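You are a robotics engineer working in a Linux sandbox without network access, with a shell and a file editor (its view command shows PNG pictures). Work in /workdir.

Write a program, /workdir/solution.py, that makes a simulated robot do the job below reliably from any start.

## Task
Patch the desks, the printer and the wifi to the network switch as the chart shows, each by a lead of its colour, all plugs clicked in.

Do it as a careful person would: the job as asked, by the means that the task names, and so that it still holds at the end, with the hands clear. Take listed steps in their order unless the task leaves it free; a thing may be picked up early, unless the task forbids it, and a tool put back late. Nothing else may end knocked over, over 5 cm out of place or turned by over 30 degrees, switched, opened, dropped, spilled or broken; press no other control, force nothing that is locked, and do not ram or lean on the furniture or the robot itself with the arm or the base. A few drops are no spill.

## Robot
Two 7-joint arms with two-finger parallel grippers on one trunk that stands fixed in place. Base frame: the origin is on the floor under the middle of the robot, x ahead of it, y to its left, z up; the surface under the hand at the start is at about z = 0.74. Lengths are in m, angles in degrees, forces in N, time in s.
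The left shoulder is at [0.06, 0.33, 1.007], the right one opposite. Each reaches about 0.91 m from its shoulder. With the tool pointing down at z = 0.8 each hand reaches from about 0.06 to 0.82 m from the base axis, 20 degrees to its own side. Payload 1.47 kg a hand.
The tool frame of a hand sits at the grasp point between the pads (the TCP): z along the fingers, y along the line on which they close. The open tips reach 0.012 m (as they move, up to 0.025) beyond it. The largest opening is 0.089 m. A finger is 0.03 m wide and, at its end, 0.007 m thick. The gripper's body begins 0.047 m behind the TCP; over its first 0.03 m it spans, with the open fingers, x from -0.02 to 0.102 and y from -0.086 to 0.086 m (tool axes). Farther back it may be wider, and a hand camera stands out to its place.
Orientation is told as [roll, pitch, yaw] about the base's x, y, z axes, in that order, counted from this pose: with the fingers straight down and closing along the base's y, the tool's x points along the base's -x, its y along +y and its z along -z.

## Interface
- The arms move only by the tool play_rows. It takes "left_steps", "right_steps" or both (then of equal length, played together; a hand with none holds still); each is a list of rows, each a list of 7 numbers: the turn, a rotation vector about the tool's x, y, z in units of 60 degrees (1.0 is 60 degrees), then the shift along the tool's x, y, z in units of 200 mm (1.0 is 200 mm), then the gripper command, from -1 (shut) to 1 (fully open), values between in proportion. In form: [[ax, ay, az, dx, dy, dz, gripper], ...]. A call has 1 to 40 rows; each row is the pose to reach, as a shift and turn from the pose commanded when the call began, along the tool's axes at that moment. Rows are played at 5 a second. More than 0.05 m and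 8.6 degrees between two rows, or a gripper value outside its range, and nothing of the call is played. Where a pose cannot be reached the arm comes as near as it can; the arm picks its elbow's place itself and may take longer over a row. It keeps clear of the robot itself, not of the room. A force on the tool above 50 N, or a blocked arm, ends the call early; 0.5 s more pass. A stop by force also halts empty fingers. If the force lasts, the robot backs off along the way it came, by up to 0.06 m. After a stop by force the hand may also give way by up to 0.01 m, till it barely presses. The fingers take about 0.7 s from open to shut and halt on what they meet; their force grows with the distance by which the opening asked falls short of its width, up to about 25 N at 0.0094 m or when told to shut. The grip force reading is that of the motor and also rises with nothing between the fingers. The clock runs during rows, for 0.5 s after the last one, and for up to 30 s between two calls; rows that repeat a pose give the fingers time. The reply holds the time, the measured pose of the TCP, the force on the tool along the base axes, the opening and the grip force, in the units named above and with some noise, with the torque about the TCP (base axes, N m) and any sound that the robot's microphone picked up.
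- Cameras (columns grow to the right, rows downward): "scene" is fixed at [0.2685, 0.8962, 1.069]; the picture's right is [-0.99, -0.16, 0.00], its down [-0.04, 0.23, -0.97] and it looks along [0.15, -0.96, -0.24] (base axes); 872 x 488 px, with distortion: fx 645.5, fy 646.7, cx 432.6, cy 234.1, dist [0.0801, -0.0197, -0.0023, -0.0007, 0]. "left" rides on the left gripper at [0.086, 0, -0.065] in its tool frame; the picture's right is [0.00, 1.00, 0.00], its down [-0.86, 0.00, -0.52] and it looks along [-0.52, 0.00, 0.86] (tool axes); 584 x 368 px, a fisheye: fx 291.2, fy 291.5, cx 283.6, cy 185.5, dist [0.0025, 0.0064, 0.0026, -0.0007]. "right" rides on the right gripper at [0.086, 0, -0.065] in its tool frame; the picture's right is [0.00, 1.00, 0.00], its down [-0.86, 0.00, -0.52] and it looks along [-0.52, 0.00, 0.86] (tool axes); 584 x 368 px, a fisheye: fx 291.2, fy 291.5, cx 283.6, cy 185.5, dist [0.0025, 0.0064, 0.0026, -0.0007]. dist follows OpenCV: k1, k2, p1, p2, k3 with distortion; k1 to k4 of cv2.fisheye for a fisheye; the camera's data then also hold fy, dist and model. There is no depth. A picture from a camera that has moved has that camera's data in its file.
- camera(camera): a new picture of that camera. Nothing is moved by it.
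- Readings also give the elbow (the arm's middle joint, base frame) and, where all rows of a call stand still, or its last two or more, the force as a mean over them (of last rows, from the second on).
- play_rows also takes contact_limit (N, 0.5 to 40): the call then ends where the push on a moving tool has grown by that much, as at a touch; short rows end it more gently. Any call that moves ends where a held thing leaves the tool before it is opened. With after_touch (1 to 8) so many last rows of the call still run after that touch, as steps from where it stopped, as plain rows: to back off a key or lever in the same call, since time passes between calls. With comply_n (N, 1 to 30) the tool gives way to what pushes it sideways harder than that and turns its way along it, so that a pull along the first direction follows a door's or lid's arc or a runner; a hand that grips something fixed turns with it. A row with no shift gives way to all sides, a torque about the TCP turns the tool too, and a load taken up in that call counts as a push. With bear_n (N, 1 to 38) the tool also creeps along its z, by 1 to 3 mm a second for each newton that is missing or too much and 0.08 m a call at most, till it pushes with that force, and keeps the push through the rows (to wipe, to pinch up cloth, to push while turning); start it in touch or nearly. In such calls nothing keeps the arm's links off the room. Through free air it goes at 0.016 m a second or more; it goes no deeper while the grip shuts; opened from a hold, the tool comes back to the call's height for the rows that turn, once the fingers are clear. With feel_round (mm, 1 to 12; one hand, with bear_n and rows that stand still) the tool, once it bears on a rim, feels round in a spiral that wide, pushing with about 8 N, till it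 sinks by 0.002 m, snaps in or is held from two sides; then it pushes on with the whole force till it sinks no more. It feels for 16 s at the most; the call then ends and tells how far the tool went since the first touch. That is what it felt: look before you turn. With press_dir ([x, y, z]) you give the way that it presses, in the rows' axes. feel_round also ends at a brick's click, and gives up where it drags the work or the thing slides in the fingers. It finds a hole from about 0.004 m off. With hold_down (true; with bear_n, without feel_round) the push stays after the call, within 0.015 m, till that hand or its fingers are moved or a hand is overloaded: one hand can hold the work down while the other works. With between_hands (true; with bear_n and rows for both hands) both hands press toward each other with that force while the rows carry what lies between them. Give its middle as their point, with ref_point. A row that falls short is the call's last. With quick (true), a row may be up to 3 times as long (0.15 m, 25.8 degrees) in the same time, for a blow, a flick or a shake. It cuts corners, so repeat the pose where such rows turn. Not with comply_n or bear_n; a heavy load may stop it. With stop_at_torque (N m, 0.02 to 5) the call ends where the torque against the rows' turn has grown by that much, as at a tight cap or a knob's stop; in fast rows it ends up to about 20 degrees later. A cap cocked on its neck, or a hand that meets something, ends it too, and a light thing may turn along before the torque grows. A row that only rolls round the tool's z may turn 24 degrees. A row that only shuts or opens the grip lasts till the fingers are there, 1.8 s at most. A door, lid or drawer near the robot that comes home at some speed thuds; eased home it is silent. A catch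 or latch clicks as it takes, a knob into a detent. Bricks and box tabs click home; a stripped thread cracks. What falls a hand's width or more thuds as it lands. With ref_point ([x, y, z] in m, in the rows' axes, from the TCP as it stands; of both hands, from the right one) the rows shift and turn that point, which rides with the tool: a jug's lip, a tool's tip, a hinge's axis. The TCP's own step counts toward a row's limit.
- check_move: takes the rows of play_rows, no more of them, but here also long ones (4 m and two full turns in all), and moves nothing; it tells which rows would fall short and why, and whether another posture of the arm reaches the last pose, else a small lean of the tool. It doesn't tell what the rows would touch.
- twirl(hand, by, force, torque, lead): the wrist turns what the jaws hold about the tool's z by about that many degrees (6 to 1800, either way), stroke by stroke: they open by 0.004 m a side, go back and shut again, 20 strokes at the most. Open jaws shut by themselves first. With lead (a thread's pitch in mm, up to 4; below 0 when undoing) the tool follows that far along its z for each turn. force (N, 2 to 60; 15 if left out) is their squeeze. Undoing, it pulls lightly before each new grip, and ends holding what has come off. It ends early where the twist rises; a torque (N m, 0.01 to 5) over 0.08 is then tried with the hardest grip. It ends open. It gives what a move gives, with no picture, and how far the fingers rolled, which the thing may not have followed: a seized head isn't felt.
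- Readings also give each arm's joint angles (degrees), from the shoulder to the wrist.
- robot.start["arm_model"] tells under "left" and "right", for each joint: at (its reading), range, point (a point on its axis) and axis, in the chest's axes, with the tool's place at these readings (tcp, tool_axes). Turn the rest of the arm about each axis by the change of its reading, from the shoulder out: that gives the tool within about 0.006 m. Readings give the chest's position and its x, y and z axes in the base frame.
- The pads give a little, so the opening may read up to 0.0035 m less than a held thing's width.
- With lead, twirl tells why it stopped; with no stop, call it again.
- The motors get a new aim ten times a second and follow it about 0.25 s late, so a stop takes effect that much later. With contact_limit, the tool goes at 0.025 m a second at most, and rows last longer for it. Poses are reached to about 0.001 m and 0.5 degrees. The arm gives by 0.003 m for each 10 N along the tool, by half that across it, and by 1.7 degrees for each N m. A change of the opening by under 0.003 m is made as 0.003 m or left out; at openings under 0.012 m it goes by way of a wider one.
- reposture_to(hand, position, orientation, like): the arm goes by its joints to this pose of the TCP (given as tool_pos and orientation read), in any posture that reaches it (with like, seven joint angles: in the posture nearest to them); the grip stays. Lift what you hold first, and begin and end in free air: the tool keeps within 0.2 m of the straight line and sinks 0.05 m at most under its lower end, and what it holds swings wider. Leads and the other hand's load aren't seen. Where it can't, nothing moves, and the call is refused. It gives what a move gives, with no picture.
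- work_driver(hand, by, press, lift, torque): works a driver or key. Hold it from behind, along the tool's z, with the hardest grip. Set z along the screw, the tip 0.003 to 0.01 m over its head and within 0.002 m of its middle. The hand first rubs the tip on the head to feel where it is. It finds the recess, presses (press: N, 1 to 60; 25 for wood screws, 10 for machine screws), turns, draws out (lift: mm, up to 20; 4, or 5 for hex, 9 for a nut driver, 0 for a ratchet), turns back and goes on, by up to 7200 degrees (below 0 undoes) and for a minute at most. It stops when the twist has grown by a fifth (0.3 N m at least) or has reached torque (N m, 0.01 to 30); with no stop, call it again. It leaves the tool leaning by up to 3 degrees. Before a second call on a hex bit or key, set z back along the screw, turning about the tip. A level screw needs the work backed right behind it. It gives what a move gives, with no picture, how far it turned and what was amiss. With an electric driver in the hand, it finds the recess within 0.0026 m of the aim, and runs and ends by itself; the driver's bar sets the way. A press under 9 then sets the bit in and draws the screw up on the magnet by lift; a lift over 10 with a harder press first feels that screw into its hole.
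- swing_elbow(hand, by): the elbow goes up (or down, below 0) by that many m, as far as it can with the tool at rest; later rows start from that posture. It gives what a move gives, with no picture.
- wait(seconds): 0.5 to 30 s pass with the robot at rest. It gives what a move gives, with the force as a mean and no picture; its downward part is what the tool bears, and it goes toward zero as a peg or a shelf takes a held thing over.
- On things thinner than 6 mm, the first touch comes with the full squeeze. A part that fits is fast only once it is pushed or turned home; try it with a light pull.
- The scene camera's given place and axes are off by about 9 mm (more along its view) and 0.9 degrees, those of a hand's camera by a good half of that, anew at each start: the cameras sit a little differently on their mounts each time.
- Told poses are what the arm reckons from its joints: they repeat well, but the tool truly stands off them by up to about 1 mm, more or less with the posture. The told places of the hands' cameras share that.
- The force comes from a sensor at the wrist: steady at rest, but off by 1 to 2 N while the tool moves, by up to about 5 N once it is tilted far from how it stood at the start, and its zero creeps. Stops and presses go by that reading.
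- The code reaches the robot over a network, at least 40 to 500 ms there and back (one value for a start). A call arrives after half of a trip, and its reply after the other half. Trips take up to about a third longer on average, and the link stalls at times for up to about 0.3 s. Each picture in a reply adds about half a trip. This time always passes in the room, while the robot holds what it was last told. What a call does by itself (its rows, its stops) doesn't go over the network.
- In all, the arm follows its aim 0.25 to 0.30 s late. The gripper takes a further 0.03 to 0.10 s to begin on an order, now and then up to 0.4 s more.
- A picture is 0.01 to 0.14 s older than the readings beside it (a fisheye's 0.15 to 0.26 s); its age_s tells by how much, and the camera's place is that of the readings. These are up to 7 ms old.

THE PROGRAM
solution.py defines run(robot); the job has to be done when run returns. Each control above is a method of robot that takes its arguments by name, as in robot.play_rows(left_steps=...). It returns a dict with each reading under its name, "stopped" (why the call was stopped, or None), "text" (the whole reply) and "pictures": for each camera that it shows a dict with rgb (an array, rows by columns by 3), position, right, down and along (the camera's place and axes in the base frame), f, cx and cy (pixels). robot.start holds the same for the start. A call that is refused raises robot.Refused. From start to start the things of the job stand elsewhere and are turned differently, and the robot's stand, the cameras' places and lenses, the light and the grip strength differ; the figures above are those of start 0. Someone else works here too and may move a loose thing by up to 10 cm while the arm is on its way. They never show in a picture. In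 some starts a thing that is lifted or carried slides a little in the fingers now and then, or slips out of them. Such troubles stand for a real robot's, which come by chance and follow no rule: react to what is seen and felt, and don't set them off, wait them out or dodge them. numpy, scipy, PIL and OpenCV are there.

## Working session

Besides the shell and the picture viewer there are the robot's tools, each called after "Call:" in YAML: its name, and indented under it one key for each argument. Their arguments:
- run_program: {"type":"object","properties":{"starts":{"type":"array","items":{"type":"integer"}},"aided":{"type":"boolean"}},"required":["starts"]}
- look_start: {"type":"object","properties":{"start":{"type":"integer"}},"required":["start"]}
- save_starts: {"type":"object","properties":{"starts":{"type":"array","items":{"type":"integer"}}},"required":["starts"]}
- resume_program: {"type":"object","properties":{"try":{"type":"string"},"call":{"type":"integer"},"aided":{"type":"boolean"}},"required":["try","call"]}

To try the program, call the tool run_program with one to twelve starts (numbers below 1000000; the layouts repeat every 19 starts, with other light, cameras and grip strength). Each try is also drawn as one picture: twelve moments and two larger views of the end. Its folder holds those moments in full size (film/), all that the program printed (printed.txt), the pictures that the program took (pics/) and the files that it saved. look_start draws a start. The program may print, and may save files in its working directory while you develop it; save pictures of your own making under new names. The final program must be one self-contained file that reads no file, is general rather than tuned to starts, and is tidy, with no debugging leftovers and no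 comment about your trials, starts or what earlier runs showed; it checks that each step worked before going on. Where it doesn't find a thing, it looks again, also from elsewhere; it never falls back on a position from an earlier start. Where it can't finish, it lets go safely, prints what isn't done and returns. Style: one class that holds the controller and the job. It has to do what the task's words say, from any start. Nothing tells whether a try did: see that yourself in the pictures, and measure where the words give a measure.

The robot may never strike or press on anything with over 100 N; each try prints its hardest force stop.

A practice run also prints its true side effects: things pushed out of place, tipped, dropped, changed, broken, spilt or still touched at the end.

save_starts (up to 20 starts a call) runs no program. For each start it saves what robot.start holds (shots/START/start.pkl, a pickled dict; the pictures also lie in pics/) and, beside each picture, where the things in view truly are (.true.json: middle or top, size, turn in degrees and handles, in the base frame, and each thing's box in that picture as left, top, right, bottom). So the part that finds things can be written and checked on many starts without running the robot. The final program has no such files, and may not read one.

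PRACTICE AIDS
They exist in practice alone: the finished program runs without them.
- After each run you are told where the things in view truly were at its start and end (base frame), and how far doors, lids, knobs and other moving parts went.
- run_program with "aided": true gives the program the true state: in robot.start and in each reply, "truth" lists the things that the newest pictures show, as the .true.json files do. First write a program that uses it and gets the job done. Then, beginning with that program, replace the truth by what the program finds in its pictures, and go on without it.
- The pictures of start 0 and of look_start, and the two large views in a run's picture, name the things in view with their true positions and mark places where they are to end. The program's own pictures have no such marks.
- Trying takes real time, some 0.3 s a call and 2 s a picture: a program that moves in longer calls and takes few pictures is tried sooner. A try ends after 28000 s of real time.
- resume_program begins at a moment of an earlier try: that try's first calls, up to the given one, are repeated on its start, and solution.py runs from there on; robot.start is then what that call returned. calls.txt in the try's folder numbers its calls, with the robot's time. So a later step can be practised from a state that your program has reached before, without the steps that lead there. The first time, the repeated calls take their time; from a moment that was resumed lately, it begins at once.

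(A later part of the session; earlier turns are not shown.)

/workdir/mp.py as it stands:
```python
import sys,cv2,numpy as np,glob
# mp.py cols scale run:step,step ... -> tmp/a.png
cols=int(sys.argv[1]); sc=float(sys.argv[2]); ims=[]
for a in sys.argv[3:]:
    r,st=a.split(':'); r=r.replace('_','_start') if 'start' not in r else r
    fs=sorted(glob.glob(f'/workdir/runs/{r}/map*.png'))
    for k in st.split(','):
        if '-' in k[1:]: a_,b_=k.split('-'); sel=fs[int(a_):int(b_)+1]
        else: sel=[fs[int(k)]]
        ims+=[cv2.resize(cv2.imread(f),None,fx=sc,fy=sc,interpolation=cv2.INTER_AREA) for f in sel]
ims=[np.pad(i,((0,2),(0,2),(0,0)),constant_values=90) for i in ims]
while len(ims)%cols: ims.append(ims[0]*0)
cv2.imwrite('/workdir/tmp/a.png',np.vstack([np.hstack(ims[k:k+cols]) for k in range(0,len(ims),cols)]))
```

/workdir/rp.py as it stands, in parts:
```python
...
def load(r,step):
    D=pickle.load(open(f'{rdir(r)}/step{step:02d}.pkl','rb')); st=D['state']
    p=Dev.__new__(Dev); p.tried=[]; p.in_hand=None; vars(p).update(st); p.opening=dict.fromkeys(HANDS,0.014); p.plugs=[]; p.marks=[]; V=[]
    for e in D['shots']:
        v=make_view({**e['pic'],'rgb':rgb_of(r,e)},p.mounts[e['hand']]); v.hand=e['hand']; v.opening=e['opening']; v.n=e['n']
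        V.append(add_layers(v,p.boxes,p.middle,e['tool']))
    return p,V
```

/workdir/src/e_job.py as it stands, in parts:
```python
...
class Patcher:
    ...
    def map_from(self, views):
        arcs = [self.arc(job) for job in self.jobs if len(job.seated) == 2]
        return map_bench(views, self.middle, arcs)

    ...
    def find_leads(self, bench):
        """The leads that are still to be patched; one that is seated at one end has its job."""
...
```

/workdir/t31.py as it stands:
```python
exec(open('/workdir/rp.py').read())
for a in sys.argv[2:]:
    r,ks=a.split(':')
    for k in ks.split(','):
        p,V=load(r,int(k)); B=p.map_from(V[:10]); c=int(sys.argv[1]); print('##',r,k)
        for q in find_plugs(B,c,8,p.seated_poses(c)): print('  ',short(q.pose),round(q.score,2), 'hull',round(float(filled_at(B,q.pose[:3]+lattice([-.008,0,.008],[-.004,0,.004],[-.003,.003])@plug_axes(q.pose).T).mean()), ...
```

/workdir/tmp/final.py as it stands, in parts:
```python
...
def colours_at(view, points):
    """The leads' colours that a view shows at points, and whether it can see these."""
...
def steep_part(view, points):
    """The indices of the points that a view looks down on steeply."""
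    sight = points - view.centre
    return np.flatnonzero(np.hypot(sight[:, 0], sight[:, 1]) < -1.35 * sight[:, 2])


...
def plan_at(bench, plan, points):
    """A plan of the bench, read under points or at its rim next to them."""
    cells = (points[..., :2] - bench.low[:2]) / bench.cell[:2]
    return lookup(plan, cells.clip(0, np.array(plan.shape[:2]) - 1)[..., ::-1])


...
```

View /workdir/tmp/a.png

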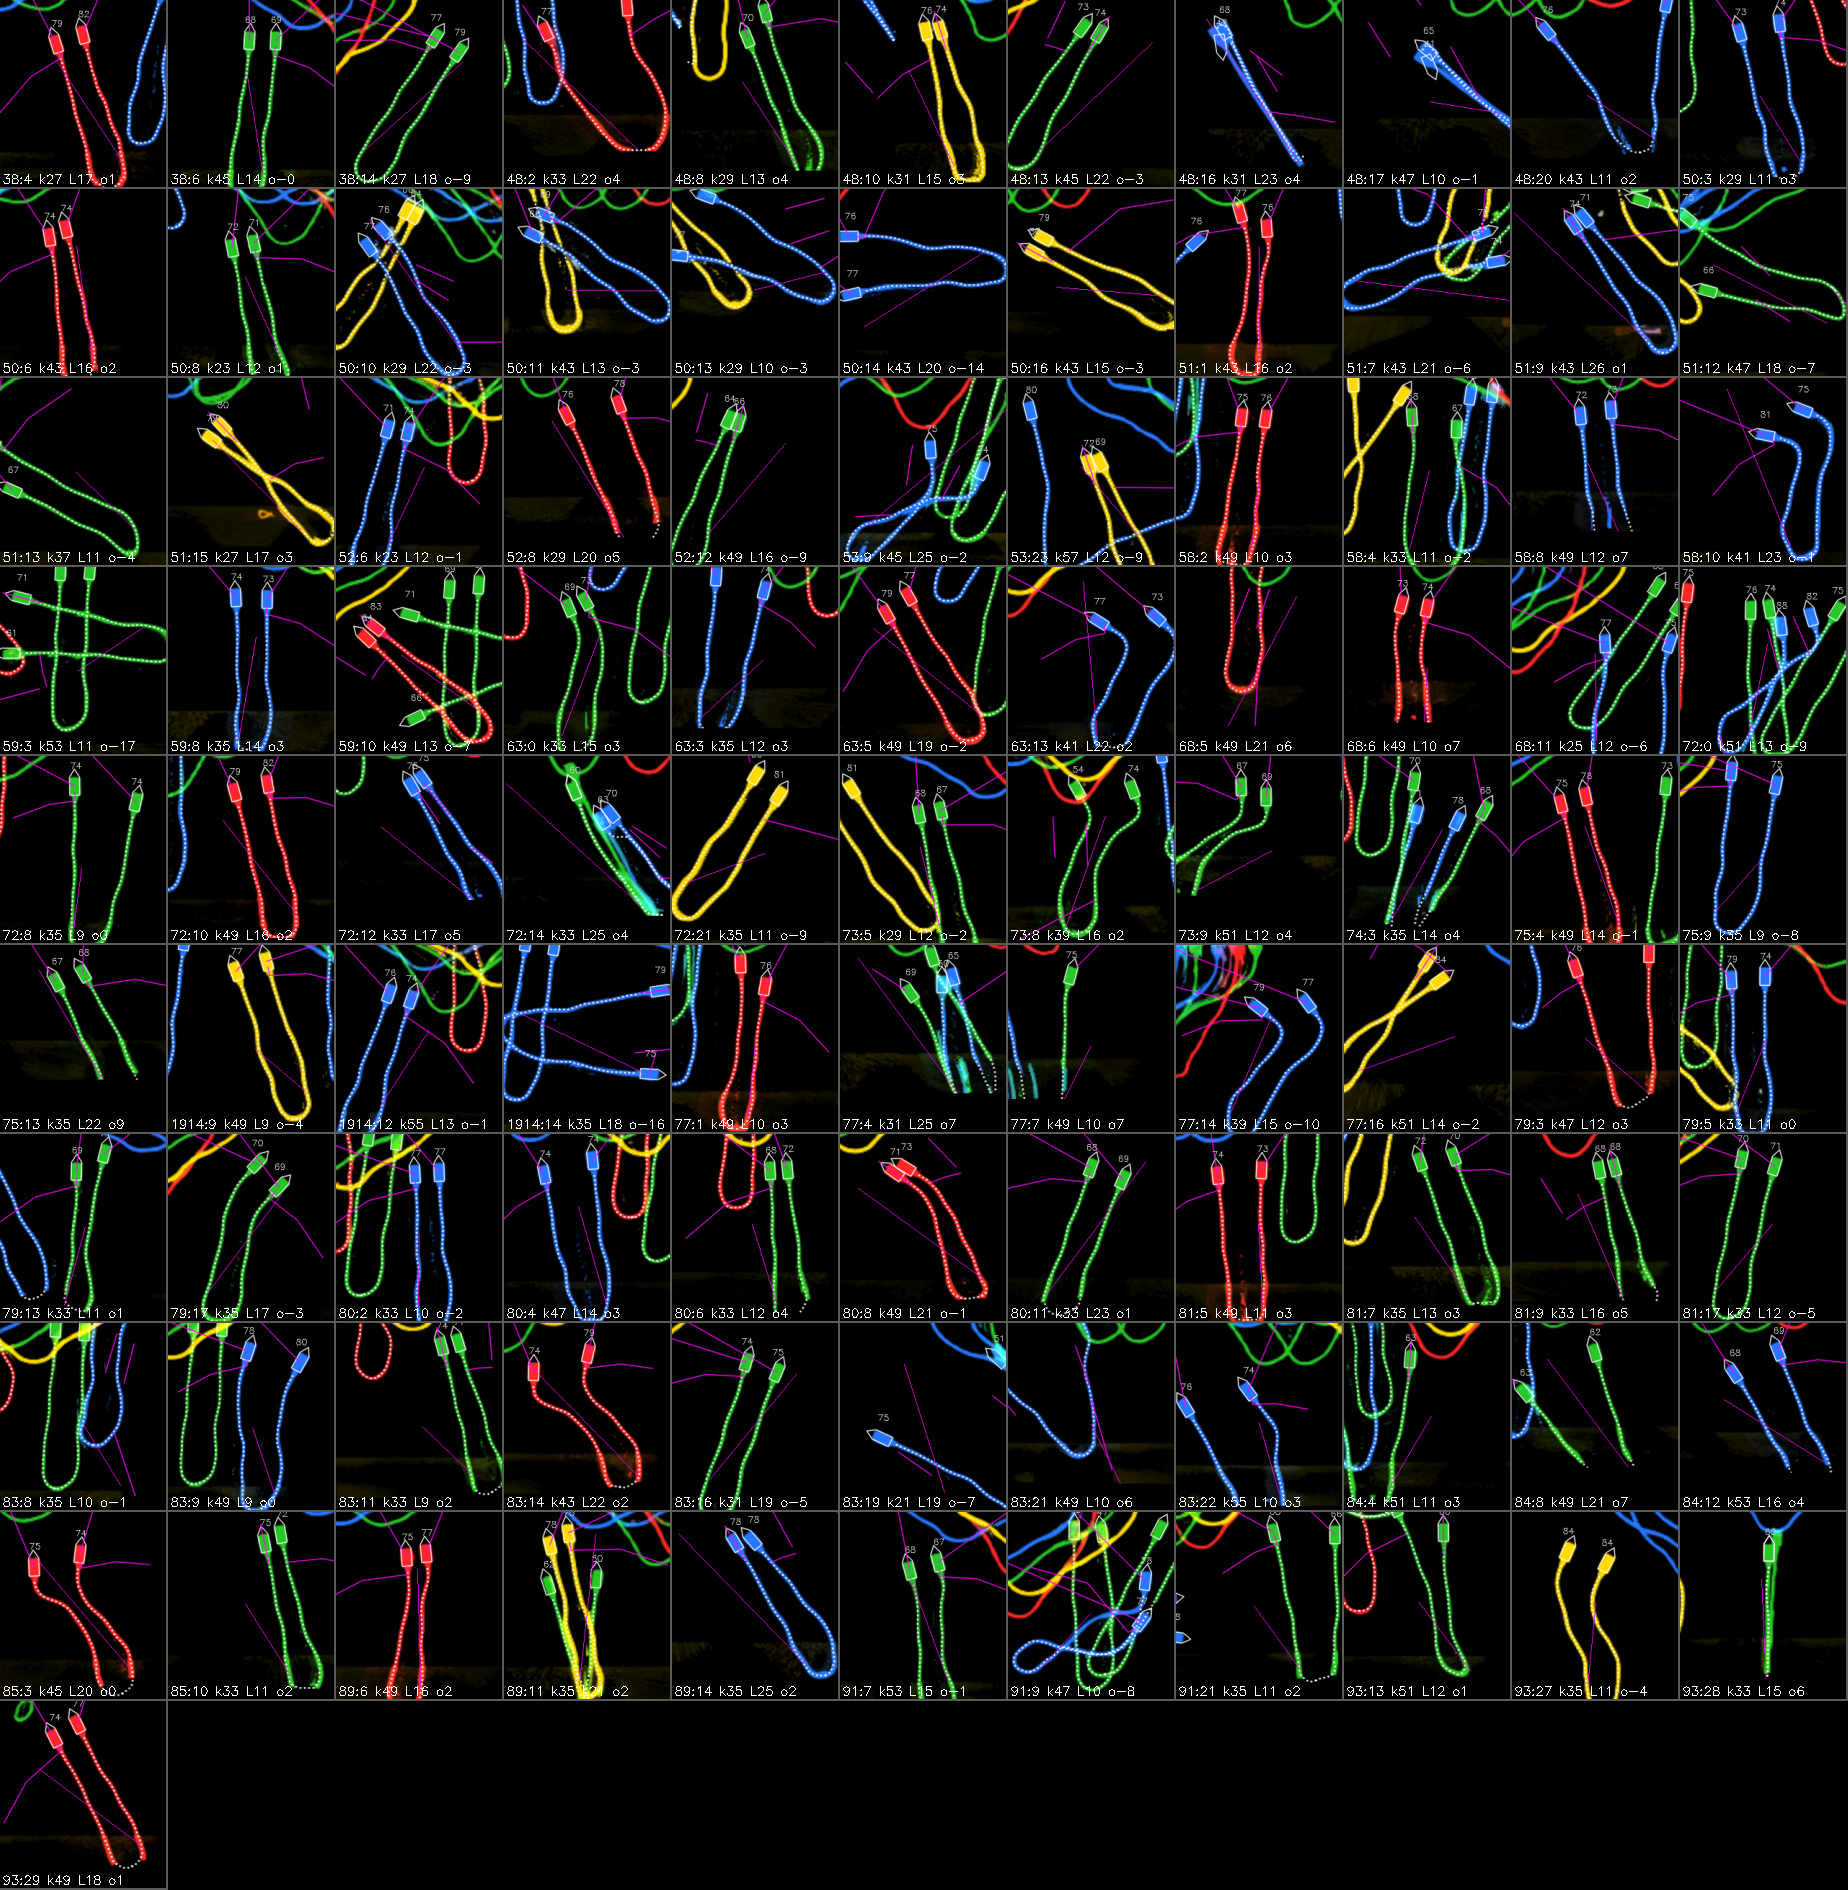

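```bash
cd /workdir && cat > tmp/d.py <<'E'
exec(open('/workdir/rp.py').read())
p,V=load('028_93',0); B=p.map_from(V[:10]); L=p.find_leads(B)
lead=[l for l in L if l.colour==1 and l.bend[1]>0.1][0]
print(p.mounts)
for k in (0,10,16):
    p,V=load('028_93',k); B=p.map_from(V[:10])
    plan=cv2.GaussianBlur(B.grid[:,:,:4,1].max(2),(0,0),0.7)*1.15
    print(k,''.join(str(min(9,int(v*10))) for v in plan_at(B,plan,lead.cord)))
for i in (22,30,52,60):
  c=lead.cord[i]; pts=np.array([[c[0],c[1]+d,0.7425] for d in np.arange(-0.007,0.0071,0.001)])
  print(i,c,end=': ')
  for v in V[:10]:
    if len(steep_part(v,pts)): col,seen=colours_at(v,pts); print(v.hand[0],''.join(str(min(9,int(x*10))) if s else '.' for x,s in zip(col.sum(-1),seen)),end=' ')
  print()
E
python3 tmp/d.py; python3 t31.py 1 028_93:33 | cut -c1-200 | head -20; python3 mp.py 4 0.55 028_91:3,4,5,9,10,11,12,13,14,15,17,19,23,24,26,33
```

```text
{'left': array([-0.0028,  0.0007,  0.0012, -0.0021,  0.0076, -0.0036]), 'right': array([-0.0005, -0.0015, -0.0022,  0.0004,  0.0054, -0.0077])}
0 7999999999776767777766777777777778878888899899998767777766555566778655450049999999998
10 7999975557654255544433566666766767765354688787774544333434321132112200001002678999999
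16 7999975557665236677641676666757777754354688787784343244344421111012211001015779999999
22 [0.5008 0.1957]: l ............... l ............... r ............... l 222246775310000 r 000112456654210 l 000256775310000 r 000012345554321 l 000135666531000 
30 [0.4544 0.2072]: l ............... l ............... r ............... l 000146886200000 r 000012456553210 l 000146775200000 r 000012356653211 l 001235777631000 
52 [0.4504 0.1644]: l ............... l ............... r ............... l 000025787520000 r 000001356654210 l 000024676410000 r 000001356654311 l 000124577764110 r 000000123444443 
60 [0.4978 0.1684]: l ............... l ............... r ............... l 000001367752000 r 000000124666532 l 000002467752000 r 000000124566432 l 000012356776421 r 000000012234444 
## 028_93 33
   [0.4719 0.1956 0.7493 0.0 -9.4 -0.8] 0.59 hull 0.99
   [0.3875 0.1966 0.7460 0.0 1.9 6.5] 0.26 hull 0.7
```

View /workdir/tmp/a.png

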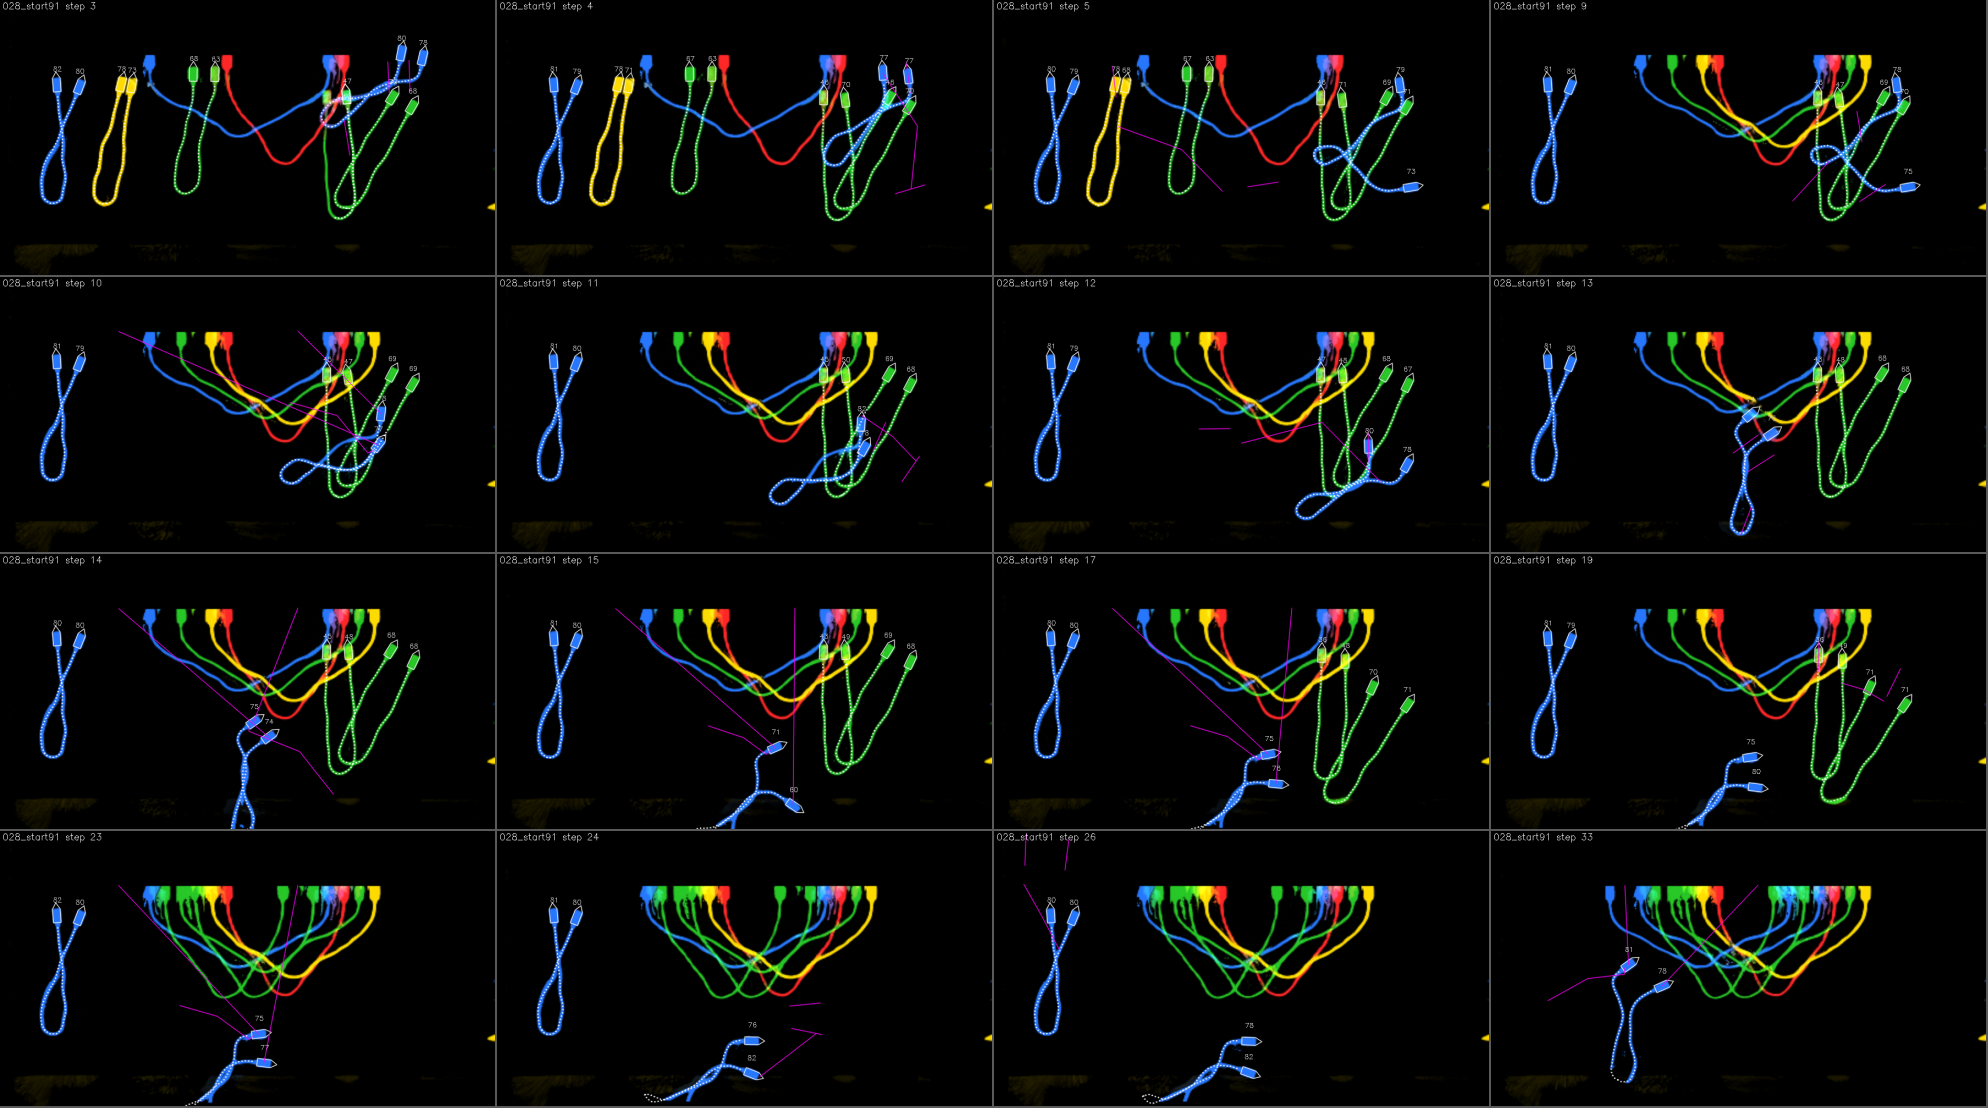

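```bash
cd /workdir && wc -l src/*.py && cat src/a_head.py
```

```text
   260 src/a_head.py
    62 src/b_chart.py
   435 src/c_leads.py
   188 src/d_plan.py
   754 src/e_job.py
   124 src/z_dev.py
  1823 total
"""Patch the panel to the network switch as the chart shows.

The hand cameras are calibrated on the two rows of ports and the chart is read.
Then, plug by plug, the bench is surveyed, the leads are traced, and a plug is
measured from close by, picked up and pushed home until it clicks. A plug that is
covered, out of reach or on its side is first moved to a clear spot.
"""
import contextlib
import functools
import itertools
from types import SimpleNamespace

import cv2
import numpy as np
from scipy.ndimage import gaussian_filter1d, map_coordinates
from scipy.optimize import least_squares, linear_sum_assignment
from scipy.spatial.transform import Rotation

HANDS = ("left", "right")
SIDE = {"left": 1, "right": -1}
OTHER = {"left": "right", "right": "left"}
BOX_OF = {"left": "panel", "right": "switch"}
COLOURS = ("blue", "green", "yellow", "red")
UP = np.array([0.0, 0.0, 1.0])

# The equipment. Lengths are in m, angles in degrees, forces in N.
TABLE_Z = 0.74
PORTS = 8
PORT_PITCH = 0.028
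PORT_HEIGHT = 0.040                     # above the table
BOX_SIZE = (0.085, 0.25, 0.075)         # depth, width, height
TABLE_DEPTH = 0.35                      # from the front edge to the boxes
TABLE_END = 0.43                        # from the boxes' middle to the left
RACK = np.array([[-0.30, -0.70, 0.0], [-0.02, -0.45, 0.255]])   # corners, from the boxes' middle
BODY = np.array([0.025, 0.014, 0.012])  # a plug's coloured body: length, width, height
NOSE_TIP = 0.027                        # ahead of the body's middle
BOOT_END = 0.022                        # behind it
SEATED_DEPTH = 0.0125                   # of the nose's tip in a port
CATCH_DEPTH = 0.0075                    # where the catch begins to resist
CORD_LENGTH = 0.42
CORD_STEP = 0.006                       # between the points of a traced cord

# The robot.
SHOULDER = np.array([0.06, 0.33, 1.007])
REACH = 0.625                           # of the wrist from the shoulder, the elbow still well bent
FOLDED = 0.17                           # the same with the elbow near its stop
FAR_TILT = 8                            # of a hand, back toward the robot, for a port beyond that
FULL_OPENING = 0.089
LOOK_OPENING = 0.014                    # the fingers hide least when nearly shut
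TIP_LENGTH = 0.0245                     # from the TCP to the nearly shut finger tips
CAMERA_IN_TOOL = np.array([0.086, 0.0, -0.065])
ELBOW_UP = [0.0, 0.0, 0.0, 110.0, 0.0, 90.0, -130.0]     # joint angles
WRIST = 0.247                           # behind the TCP
WRIST_CRANK = 0.076                     # from the tool's axis toward the shoulder
SPREAD = 0.155                          # between the two plugs as the second is taken
LEAN = 20                               # of the first hand, away from the second
SWING_Z = 0.82
CARRY_Z = 0.855
TRAVEL_Z = 0.90
HANGING_Z = 0.97                        # a lead held by both plugs is off the table
PARKING_Z = 1.06                        # over the file rack
GRIP_HEIGHT = TIP_LENGTH - 0.001        # over a plug's middle: the fingers pass over cords and seated plugs

# A plug's aim at a port: its nose's depth, left and up, and its roll and pitch.
INWARD = np.array([1.0, 0, 0, 0, 0])
SAG = np.array([0, 0, -0.43, 0, 170])   # of the arm under a push, for each m that it lags
SEARCH = np.array([(0, left * 0.002, up * 0.0025, roll * 5, pitch * 6) for left, up, roll, pitch in (
    (0, 0, 0, 0), (0, 1, 0, 0), (0, 0, 0, 1), (0, 0, 0, -1), (0, -1, 0, 0), (0, 2, 0, 0), (1, 0, 0, 0), (-1, 0, 0, 0),
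    (0, -2, 0, 0), (0, 0, 1, 0), (0, 0, -1, 0), (0, 0, 0, 2), (0, 0, 0, -2), (0, 3, 0, 0),
    (1, 1, 0, 0), (-1, 1, 0, 0), (1, -1, 0, 0), (-1, -1, 0, 0))])


# ---------------------------------------------------------------- geometry

def tool_axes(roll=0.0, pitch=0.0, yaw=0.0):
    """The tool's axes, as columns, for an orientation as the robot tells it."""
    turn = Rotation.from_euler("xyz", [roll, pitch, yaw], degrees=True)
    return turn.as_matrix() @ np.diag([-1.0, 1.0, -1.0])


def wrap(angle):
    return (angle + 180) % 360 - 180


def direction(heading):
    """The level unit vector of a heading."""
    return np.array([np.cos(np.radians(heading)), np.sin(np.radians(heading)), 0 * heading])


def heading_of(vector):
    return np.degrees(np.arctan2(vector[1], vector[0]))


def turned(pose, centre, angle):
    """A pose turned about the vertical through a centre."""
    offset = Rotation.from_euler("z", angle, degrees=True).apply([*(pose[:2] - centre[:2]), 0])
    return np.array([*(centre[:2] + offset[:2]), *pose[2:5], pose[5] + angle])


def at_height(pose, z):
    return np.array([*pose[:2], z, *pose[3:]])


def lattice(*axes):
    """All combinations of the values along each axis, one to a row."""
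    return np.stack(np.meshgrid(*axes, indexing="ij"), -1).reshape(-1, len(axes))


def port_place(box, port, right=0.0, down=0.0):
    """A point on a box's face, counted from the middle of one of its ports."""
    across, down = np.broadcast_arrays((port - (PORTS - 1) / 2) * PORT_PITCH + right, down)
    return box[:3] - across[..., None] * direction(box[3] + 90) - down[..., None] * UP


def inside_box(box, points, margin=0.0):
    """Whether points lie in a box, given by the middle of its ports and its heading."""
    offset = points - box[:3]
    depth, across = offset @ direction(box[3]), offset @ direction(box[3] + 90)
    return ((depth > -margin) & (depth < BOX_SIZE[0] + margin)
            & (np.abs(across) < BOX_SIZE[1] / 2 + margin)
            & (offset[..., 2] < BOX_SIZE[2] - PORT_HEIGHT + margin))


# ---------------------------------------------------------------- cameras

def make_view(picture, mount=None):
    """A hand camera's picture, its place corrected by the mount's shift and turn."""
    left, _, right = np.linalg.svd(np.array([picture[k] for k in ("right", "down", "along")]).T)
    view = SimpleNamespace(
        rgb=np.asarray(picture["rgb"], np.float32), told_axes=left @ right,
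        told_centre=np.array(picture["position"], float), dist=np.array(picture["dist"]),
        focal=np.array([picture["f"], picture["fy"]]),
        middle=np.array([picture["cx"], picture["cy"]]))
    return remount(view, np.zeros(6) if mount is None else mount)


def remount(view, mount):
    view.centre = view.told_centre + view.told_axes @ mount[:3]
    view.axes = view.told_axes @ Rotation.from_rotvec(mount[3:]).as_matrix()
    return view


def project(view, points):
    """The fisheye pixels of points in the base frame."""
    local = (points - view.centre) @ view.axes
    radius = np.hypot(local[..., 0], local[..., 1])
    angle = np.arctan2(radius, local[..., 2])
    bent = angle * np.polyval([*view.dist[::-1], 1.0], angle * angle)
    return local[..., :2] * (bent / np.maximum(radius, 1e-9))[..., None] * view.focal + view.middle


def lookup(image, pixels):
    """An image's values at any array of (column, row) places; zero outside it."""
    flat = pixels.reshape(-1, 2).astype(np.float32)
    padded = np.pad(flat, ((0, -len(flat) % 1024), (0, 0))).reshape(-1, 1024, 2)
    values = cv2.remap(image, padded, None, cv2.INTER_LINEAR)
    return values.reshape(-1, *image.shape[2:])[:len(flat)].reshape(pixels.shape[:-1] + image.shape[2:])


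def brightness(view, points):
    """The picture's red and green at points; blue would drown the switch's print."""
    return lookup(view.rgb, project(view, points))[..., :2].mean(-1)


# ---------------------------------------------------------------- ports

def port_template(kind, cell, blur):
    """A port: dark on the white panel, a bright frame on the dark switch."""
    fine = 8
    across, up = (np.abs(np.arange(-n * fine - fine // 2, n * fine + fine // 2) + 0.5) * cell / fine
                  for n in (round(0.011 / cell), round(0.009 / cell)))
    outside = np.maximum(across[None] - 0.007, up[:, None] - 0.005)
    if kind == "panel":
        shades = np.where(outside < 0, 0.0, 1.0)
    else:
        shades = np.select([outside < -0.0003, outside < 0.0005], [0.25, 1.0], 0.0)
    shades = cv2.resize(shades.astype(np.float32), None, fx=1 / fine, fy=1 / fine,
                        interpolation=cv2.INTER_AREA)
    return cv2.GaussianBlur(shades, (0, 0), blur / cell)


def find_box(view, kind):
    """Search a picture for a row of ports; give the match and the box's rough place."""
    cell, level = 0.001, TABLE_Z + PORT_HEIGHT
    ys, zs = view.centre[1] + 0.4 - cell * np.arange(800), level + 0.02 - cell * np.arange(40)
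    grid_y, grid_z = np.meshgrid(ys, zs)
    step = round(PORT_PITCH / cell)
    best = (-1.0, None)
    for x in np.arange(view.centre[0] + 0.12, view.centre[0] + 0.5, 0.008):
        face = brightness(view, np.stack([np.full_like(grid_y, x), grid_y, grid_z], -1))
        template = port_template(kind, cell, np.hypot(x - view.centre[0], view.centre[2] - level) / view.focal[0])
        match = cv2.dilate(cv2.matchTemplate(face, template, cv2.TM_CCOEFF_NORMED), np.ones((5, 3), np.uint8))
        width = match.shape[1] - (PORTS - 1) * step
        comb = sum(match[:, k * step:k * step + width] for k in range(PORTS)) / PORTS
        row, column = np.unravel_index(comb.argmax(), comb.shape)
        if comb[row, column] > best[0]:
            y = ys[column + template.shape[1] // 2] - (PORTS - 1) / 2 * PORT_PITCH
            ray = np.array([x, y, zs[row + template.shape[0] // 2]]) - view.centre
            best = (comb[row, column], np.append(view.centre + ray * (level - view.centre[2]) / ray[2], 0.0))
    return best


def measure_ports(view, box, kind, search):
    """The pixels of the ports that a picture shows well, near where they are expected."""
    cell = 0.0004
    right, down = (cell * np.arange(-n, n + 1) for n in (round((h + search) / cell) for h in (0.011, 0.009)))
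    found = []
    for port in range(PORTS):
        place = port_place(box, port)
        pixel, sight = project(view, place), place - view.centre
        distance = np.linalg.norm(sight)
        if np.any(np.abs(pixel - view.middle) > view.middle - 20) or sight @ direction(box[3]) < 0.45 * distance:
            continue
        face = brightness(view, port_place(box, port, right[None], down[:, None]))
        match = cv2.matchTemplate(face, port_template(kind, cell, distance / view.focal[0]), cv2.TM_CCOEFF_NORMED)
        row, column = np.unravel_index(match.argmax(), match.shape)
        if match[row, column] < (0.9 if kind == "panel" else 0.6) \
                or not (0 < row < match.shape[0] - 1 and 0 < column < match.shape[1] - 1):
            continue
        shift = []
        for line, k in ((match[row], column), (match[:, column], row)):
            before, peak, after = line[k - 1:k + 2]
            shift.append(cell * (k - (len(line) - 1) / 2 + 0.5 * (before - after) / min(before - 2 * peak + after, -1e-9)))
        found.append((port, project(view, port_place(box, port, *shift))))
    return found


def calibrate(views, boxes, mounts):
    """Fit the boxes' places and the cameras' mounts to the ports in the views.

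    Gives the boxes, the mounts and how many ports of each box agree with the fit.
    """
    def unpack(values):
        return dict(zip(boxes, values[:8].reshape(2, 4))), dict(zip(HANDS, values[8:].reshape(2, 6)))

    def misses(values):
        placed, mounted = unpack(values)
        return [project(remount(view, mounted[view.hand]), port_place(placed[kind], ports)) - pixels
                for view, kind, ports, pixels in seen]

    def residuals(values):
        miss = np.concatenate([np.zeros((0, 2)), *misses(values)]).ravel()
        return np.concatenate([
            miss / (1 + (miss / (search * 250)) ** 2) ** 0.25,
            (values[8:].reshape(2, 6) / np.repeat([0.004, 0.007], 3)).ravel(),
            (values[[2, 6]] - TABLE_Z - PORT_HEIGHT) / 0.0001, values[[3, 7]] / 0.3])

    values = np.concatenate([*boxes.values(), *mounts.values()])
    for search in (0.012, 0.008, 0.004):
        placed, mounted = unpack(values)
        seen = []
        for view, kind in itertools.product(views, boxes):
            found = measure_ports(remount(view, mounted[view.hand]), placed[kind], kind, search)
            if len(found) >= 3:
                seen.append((view, kind, *map(np.array, zip(*found))))
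        values = least_squares(residuals, values, x_scale="jac").x
    agreed = dict.fromkeys(boxes, 0)
    for (_, kind, _, _), miss in zip(seen, misses(values)):
        agreed[kind] += int(np.sum(np.linalg.norm(miss, axis=1) < 2.0))
    return (*unpack(values), agreed)
```

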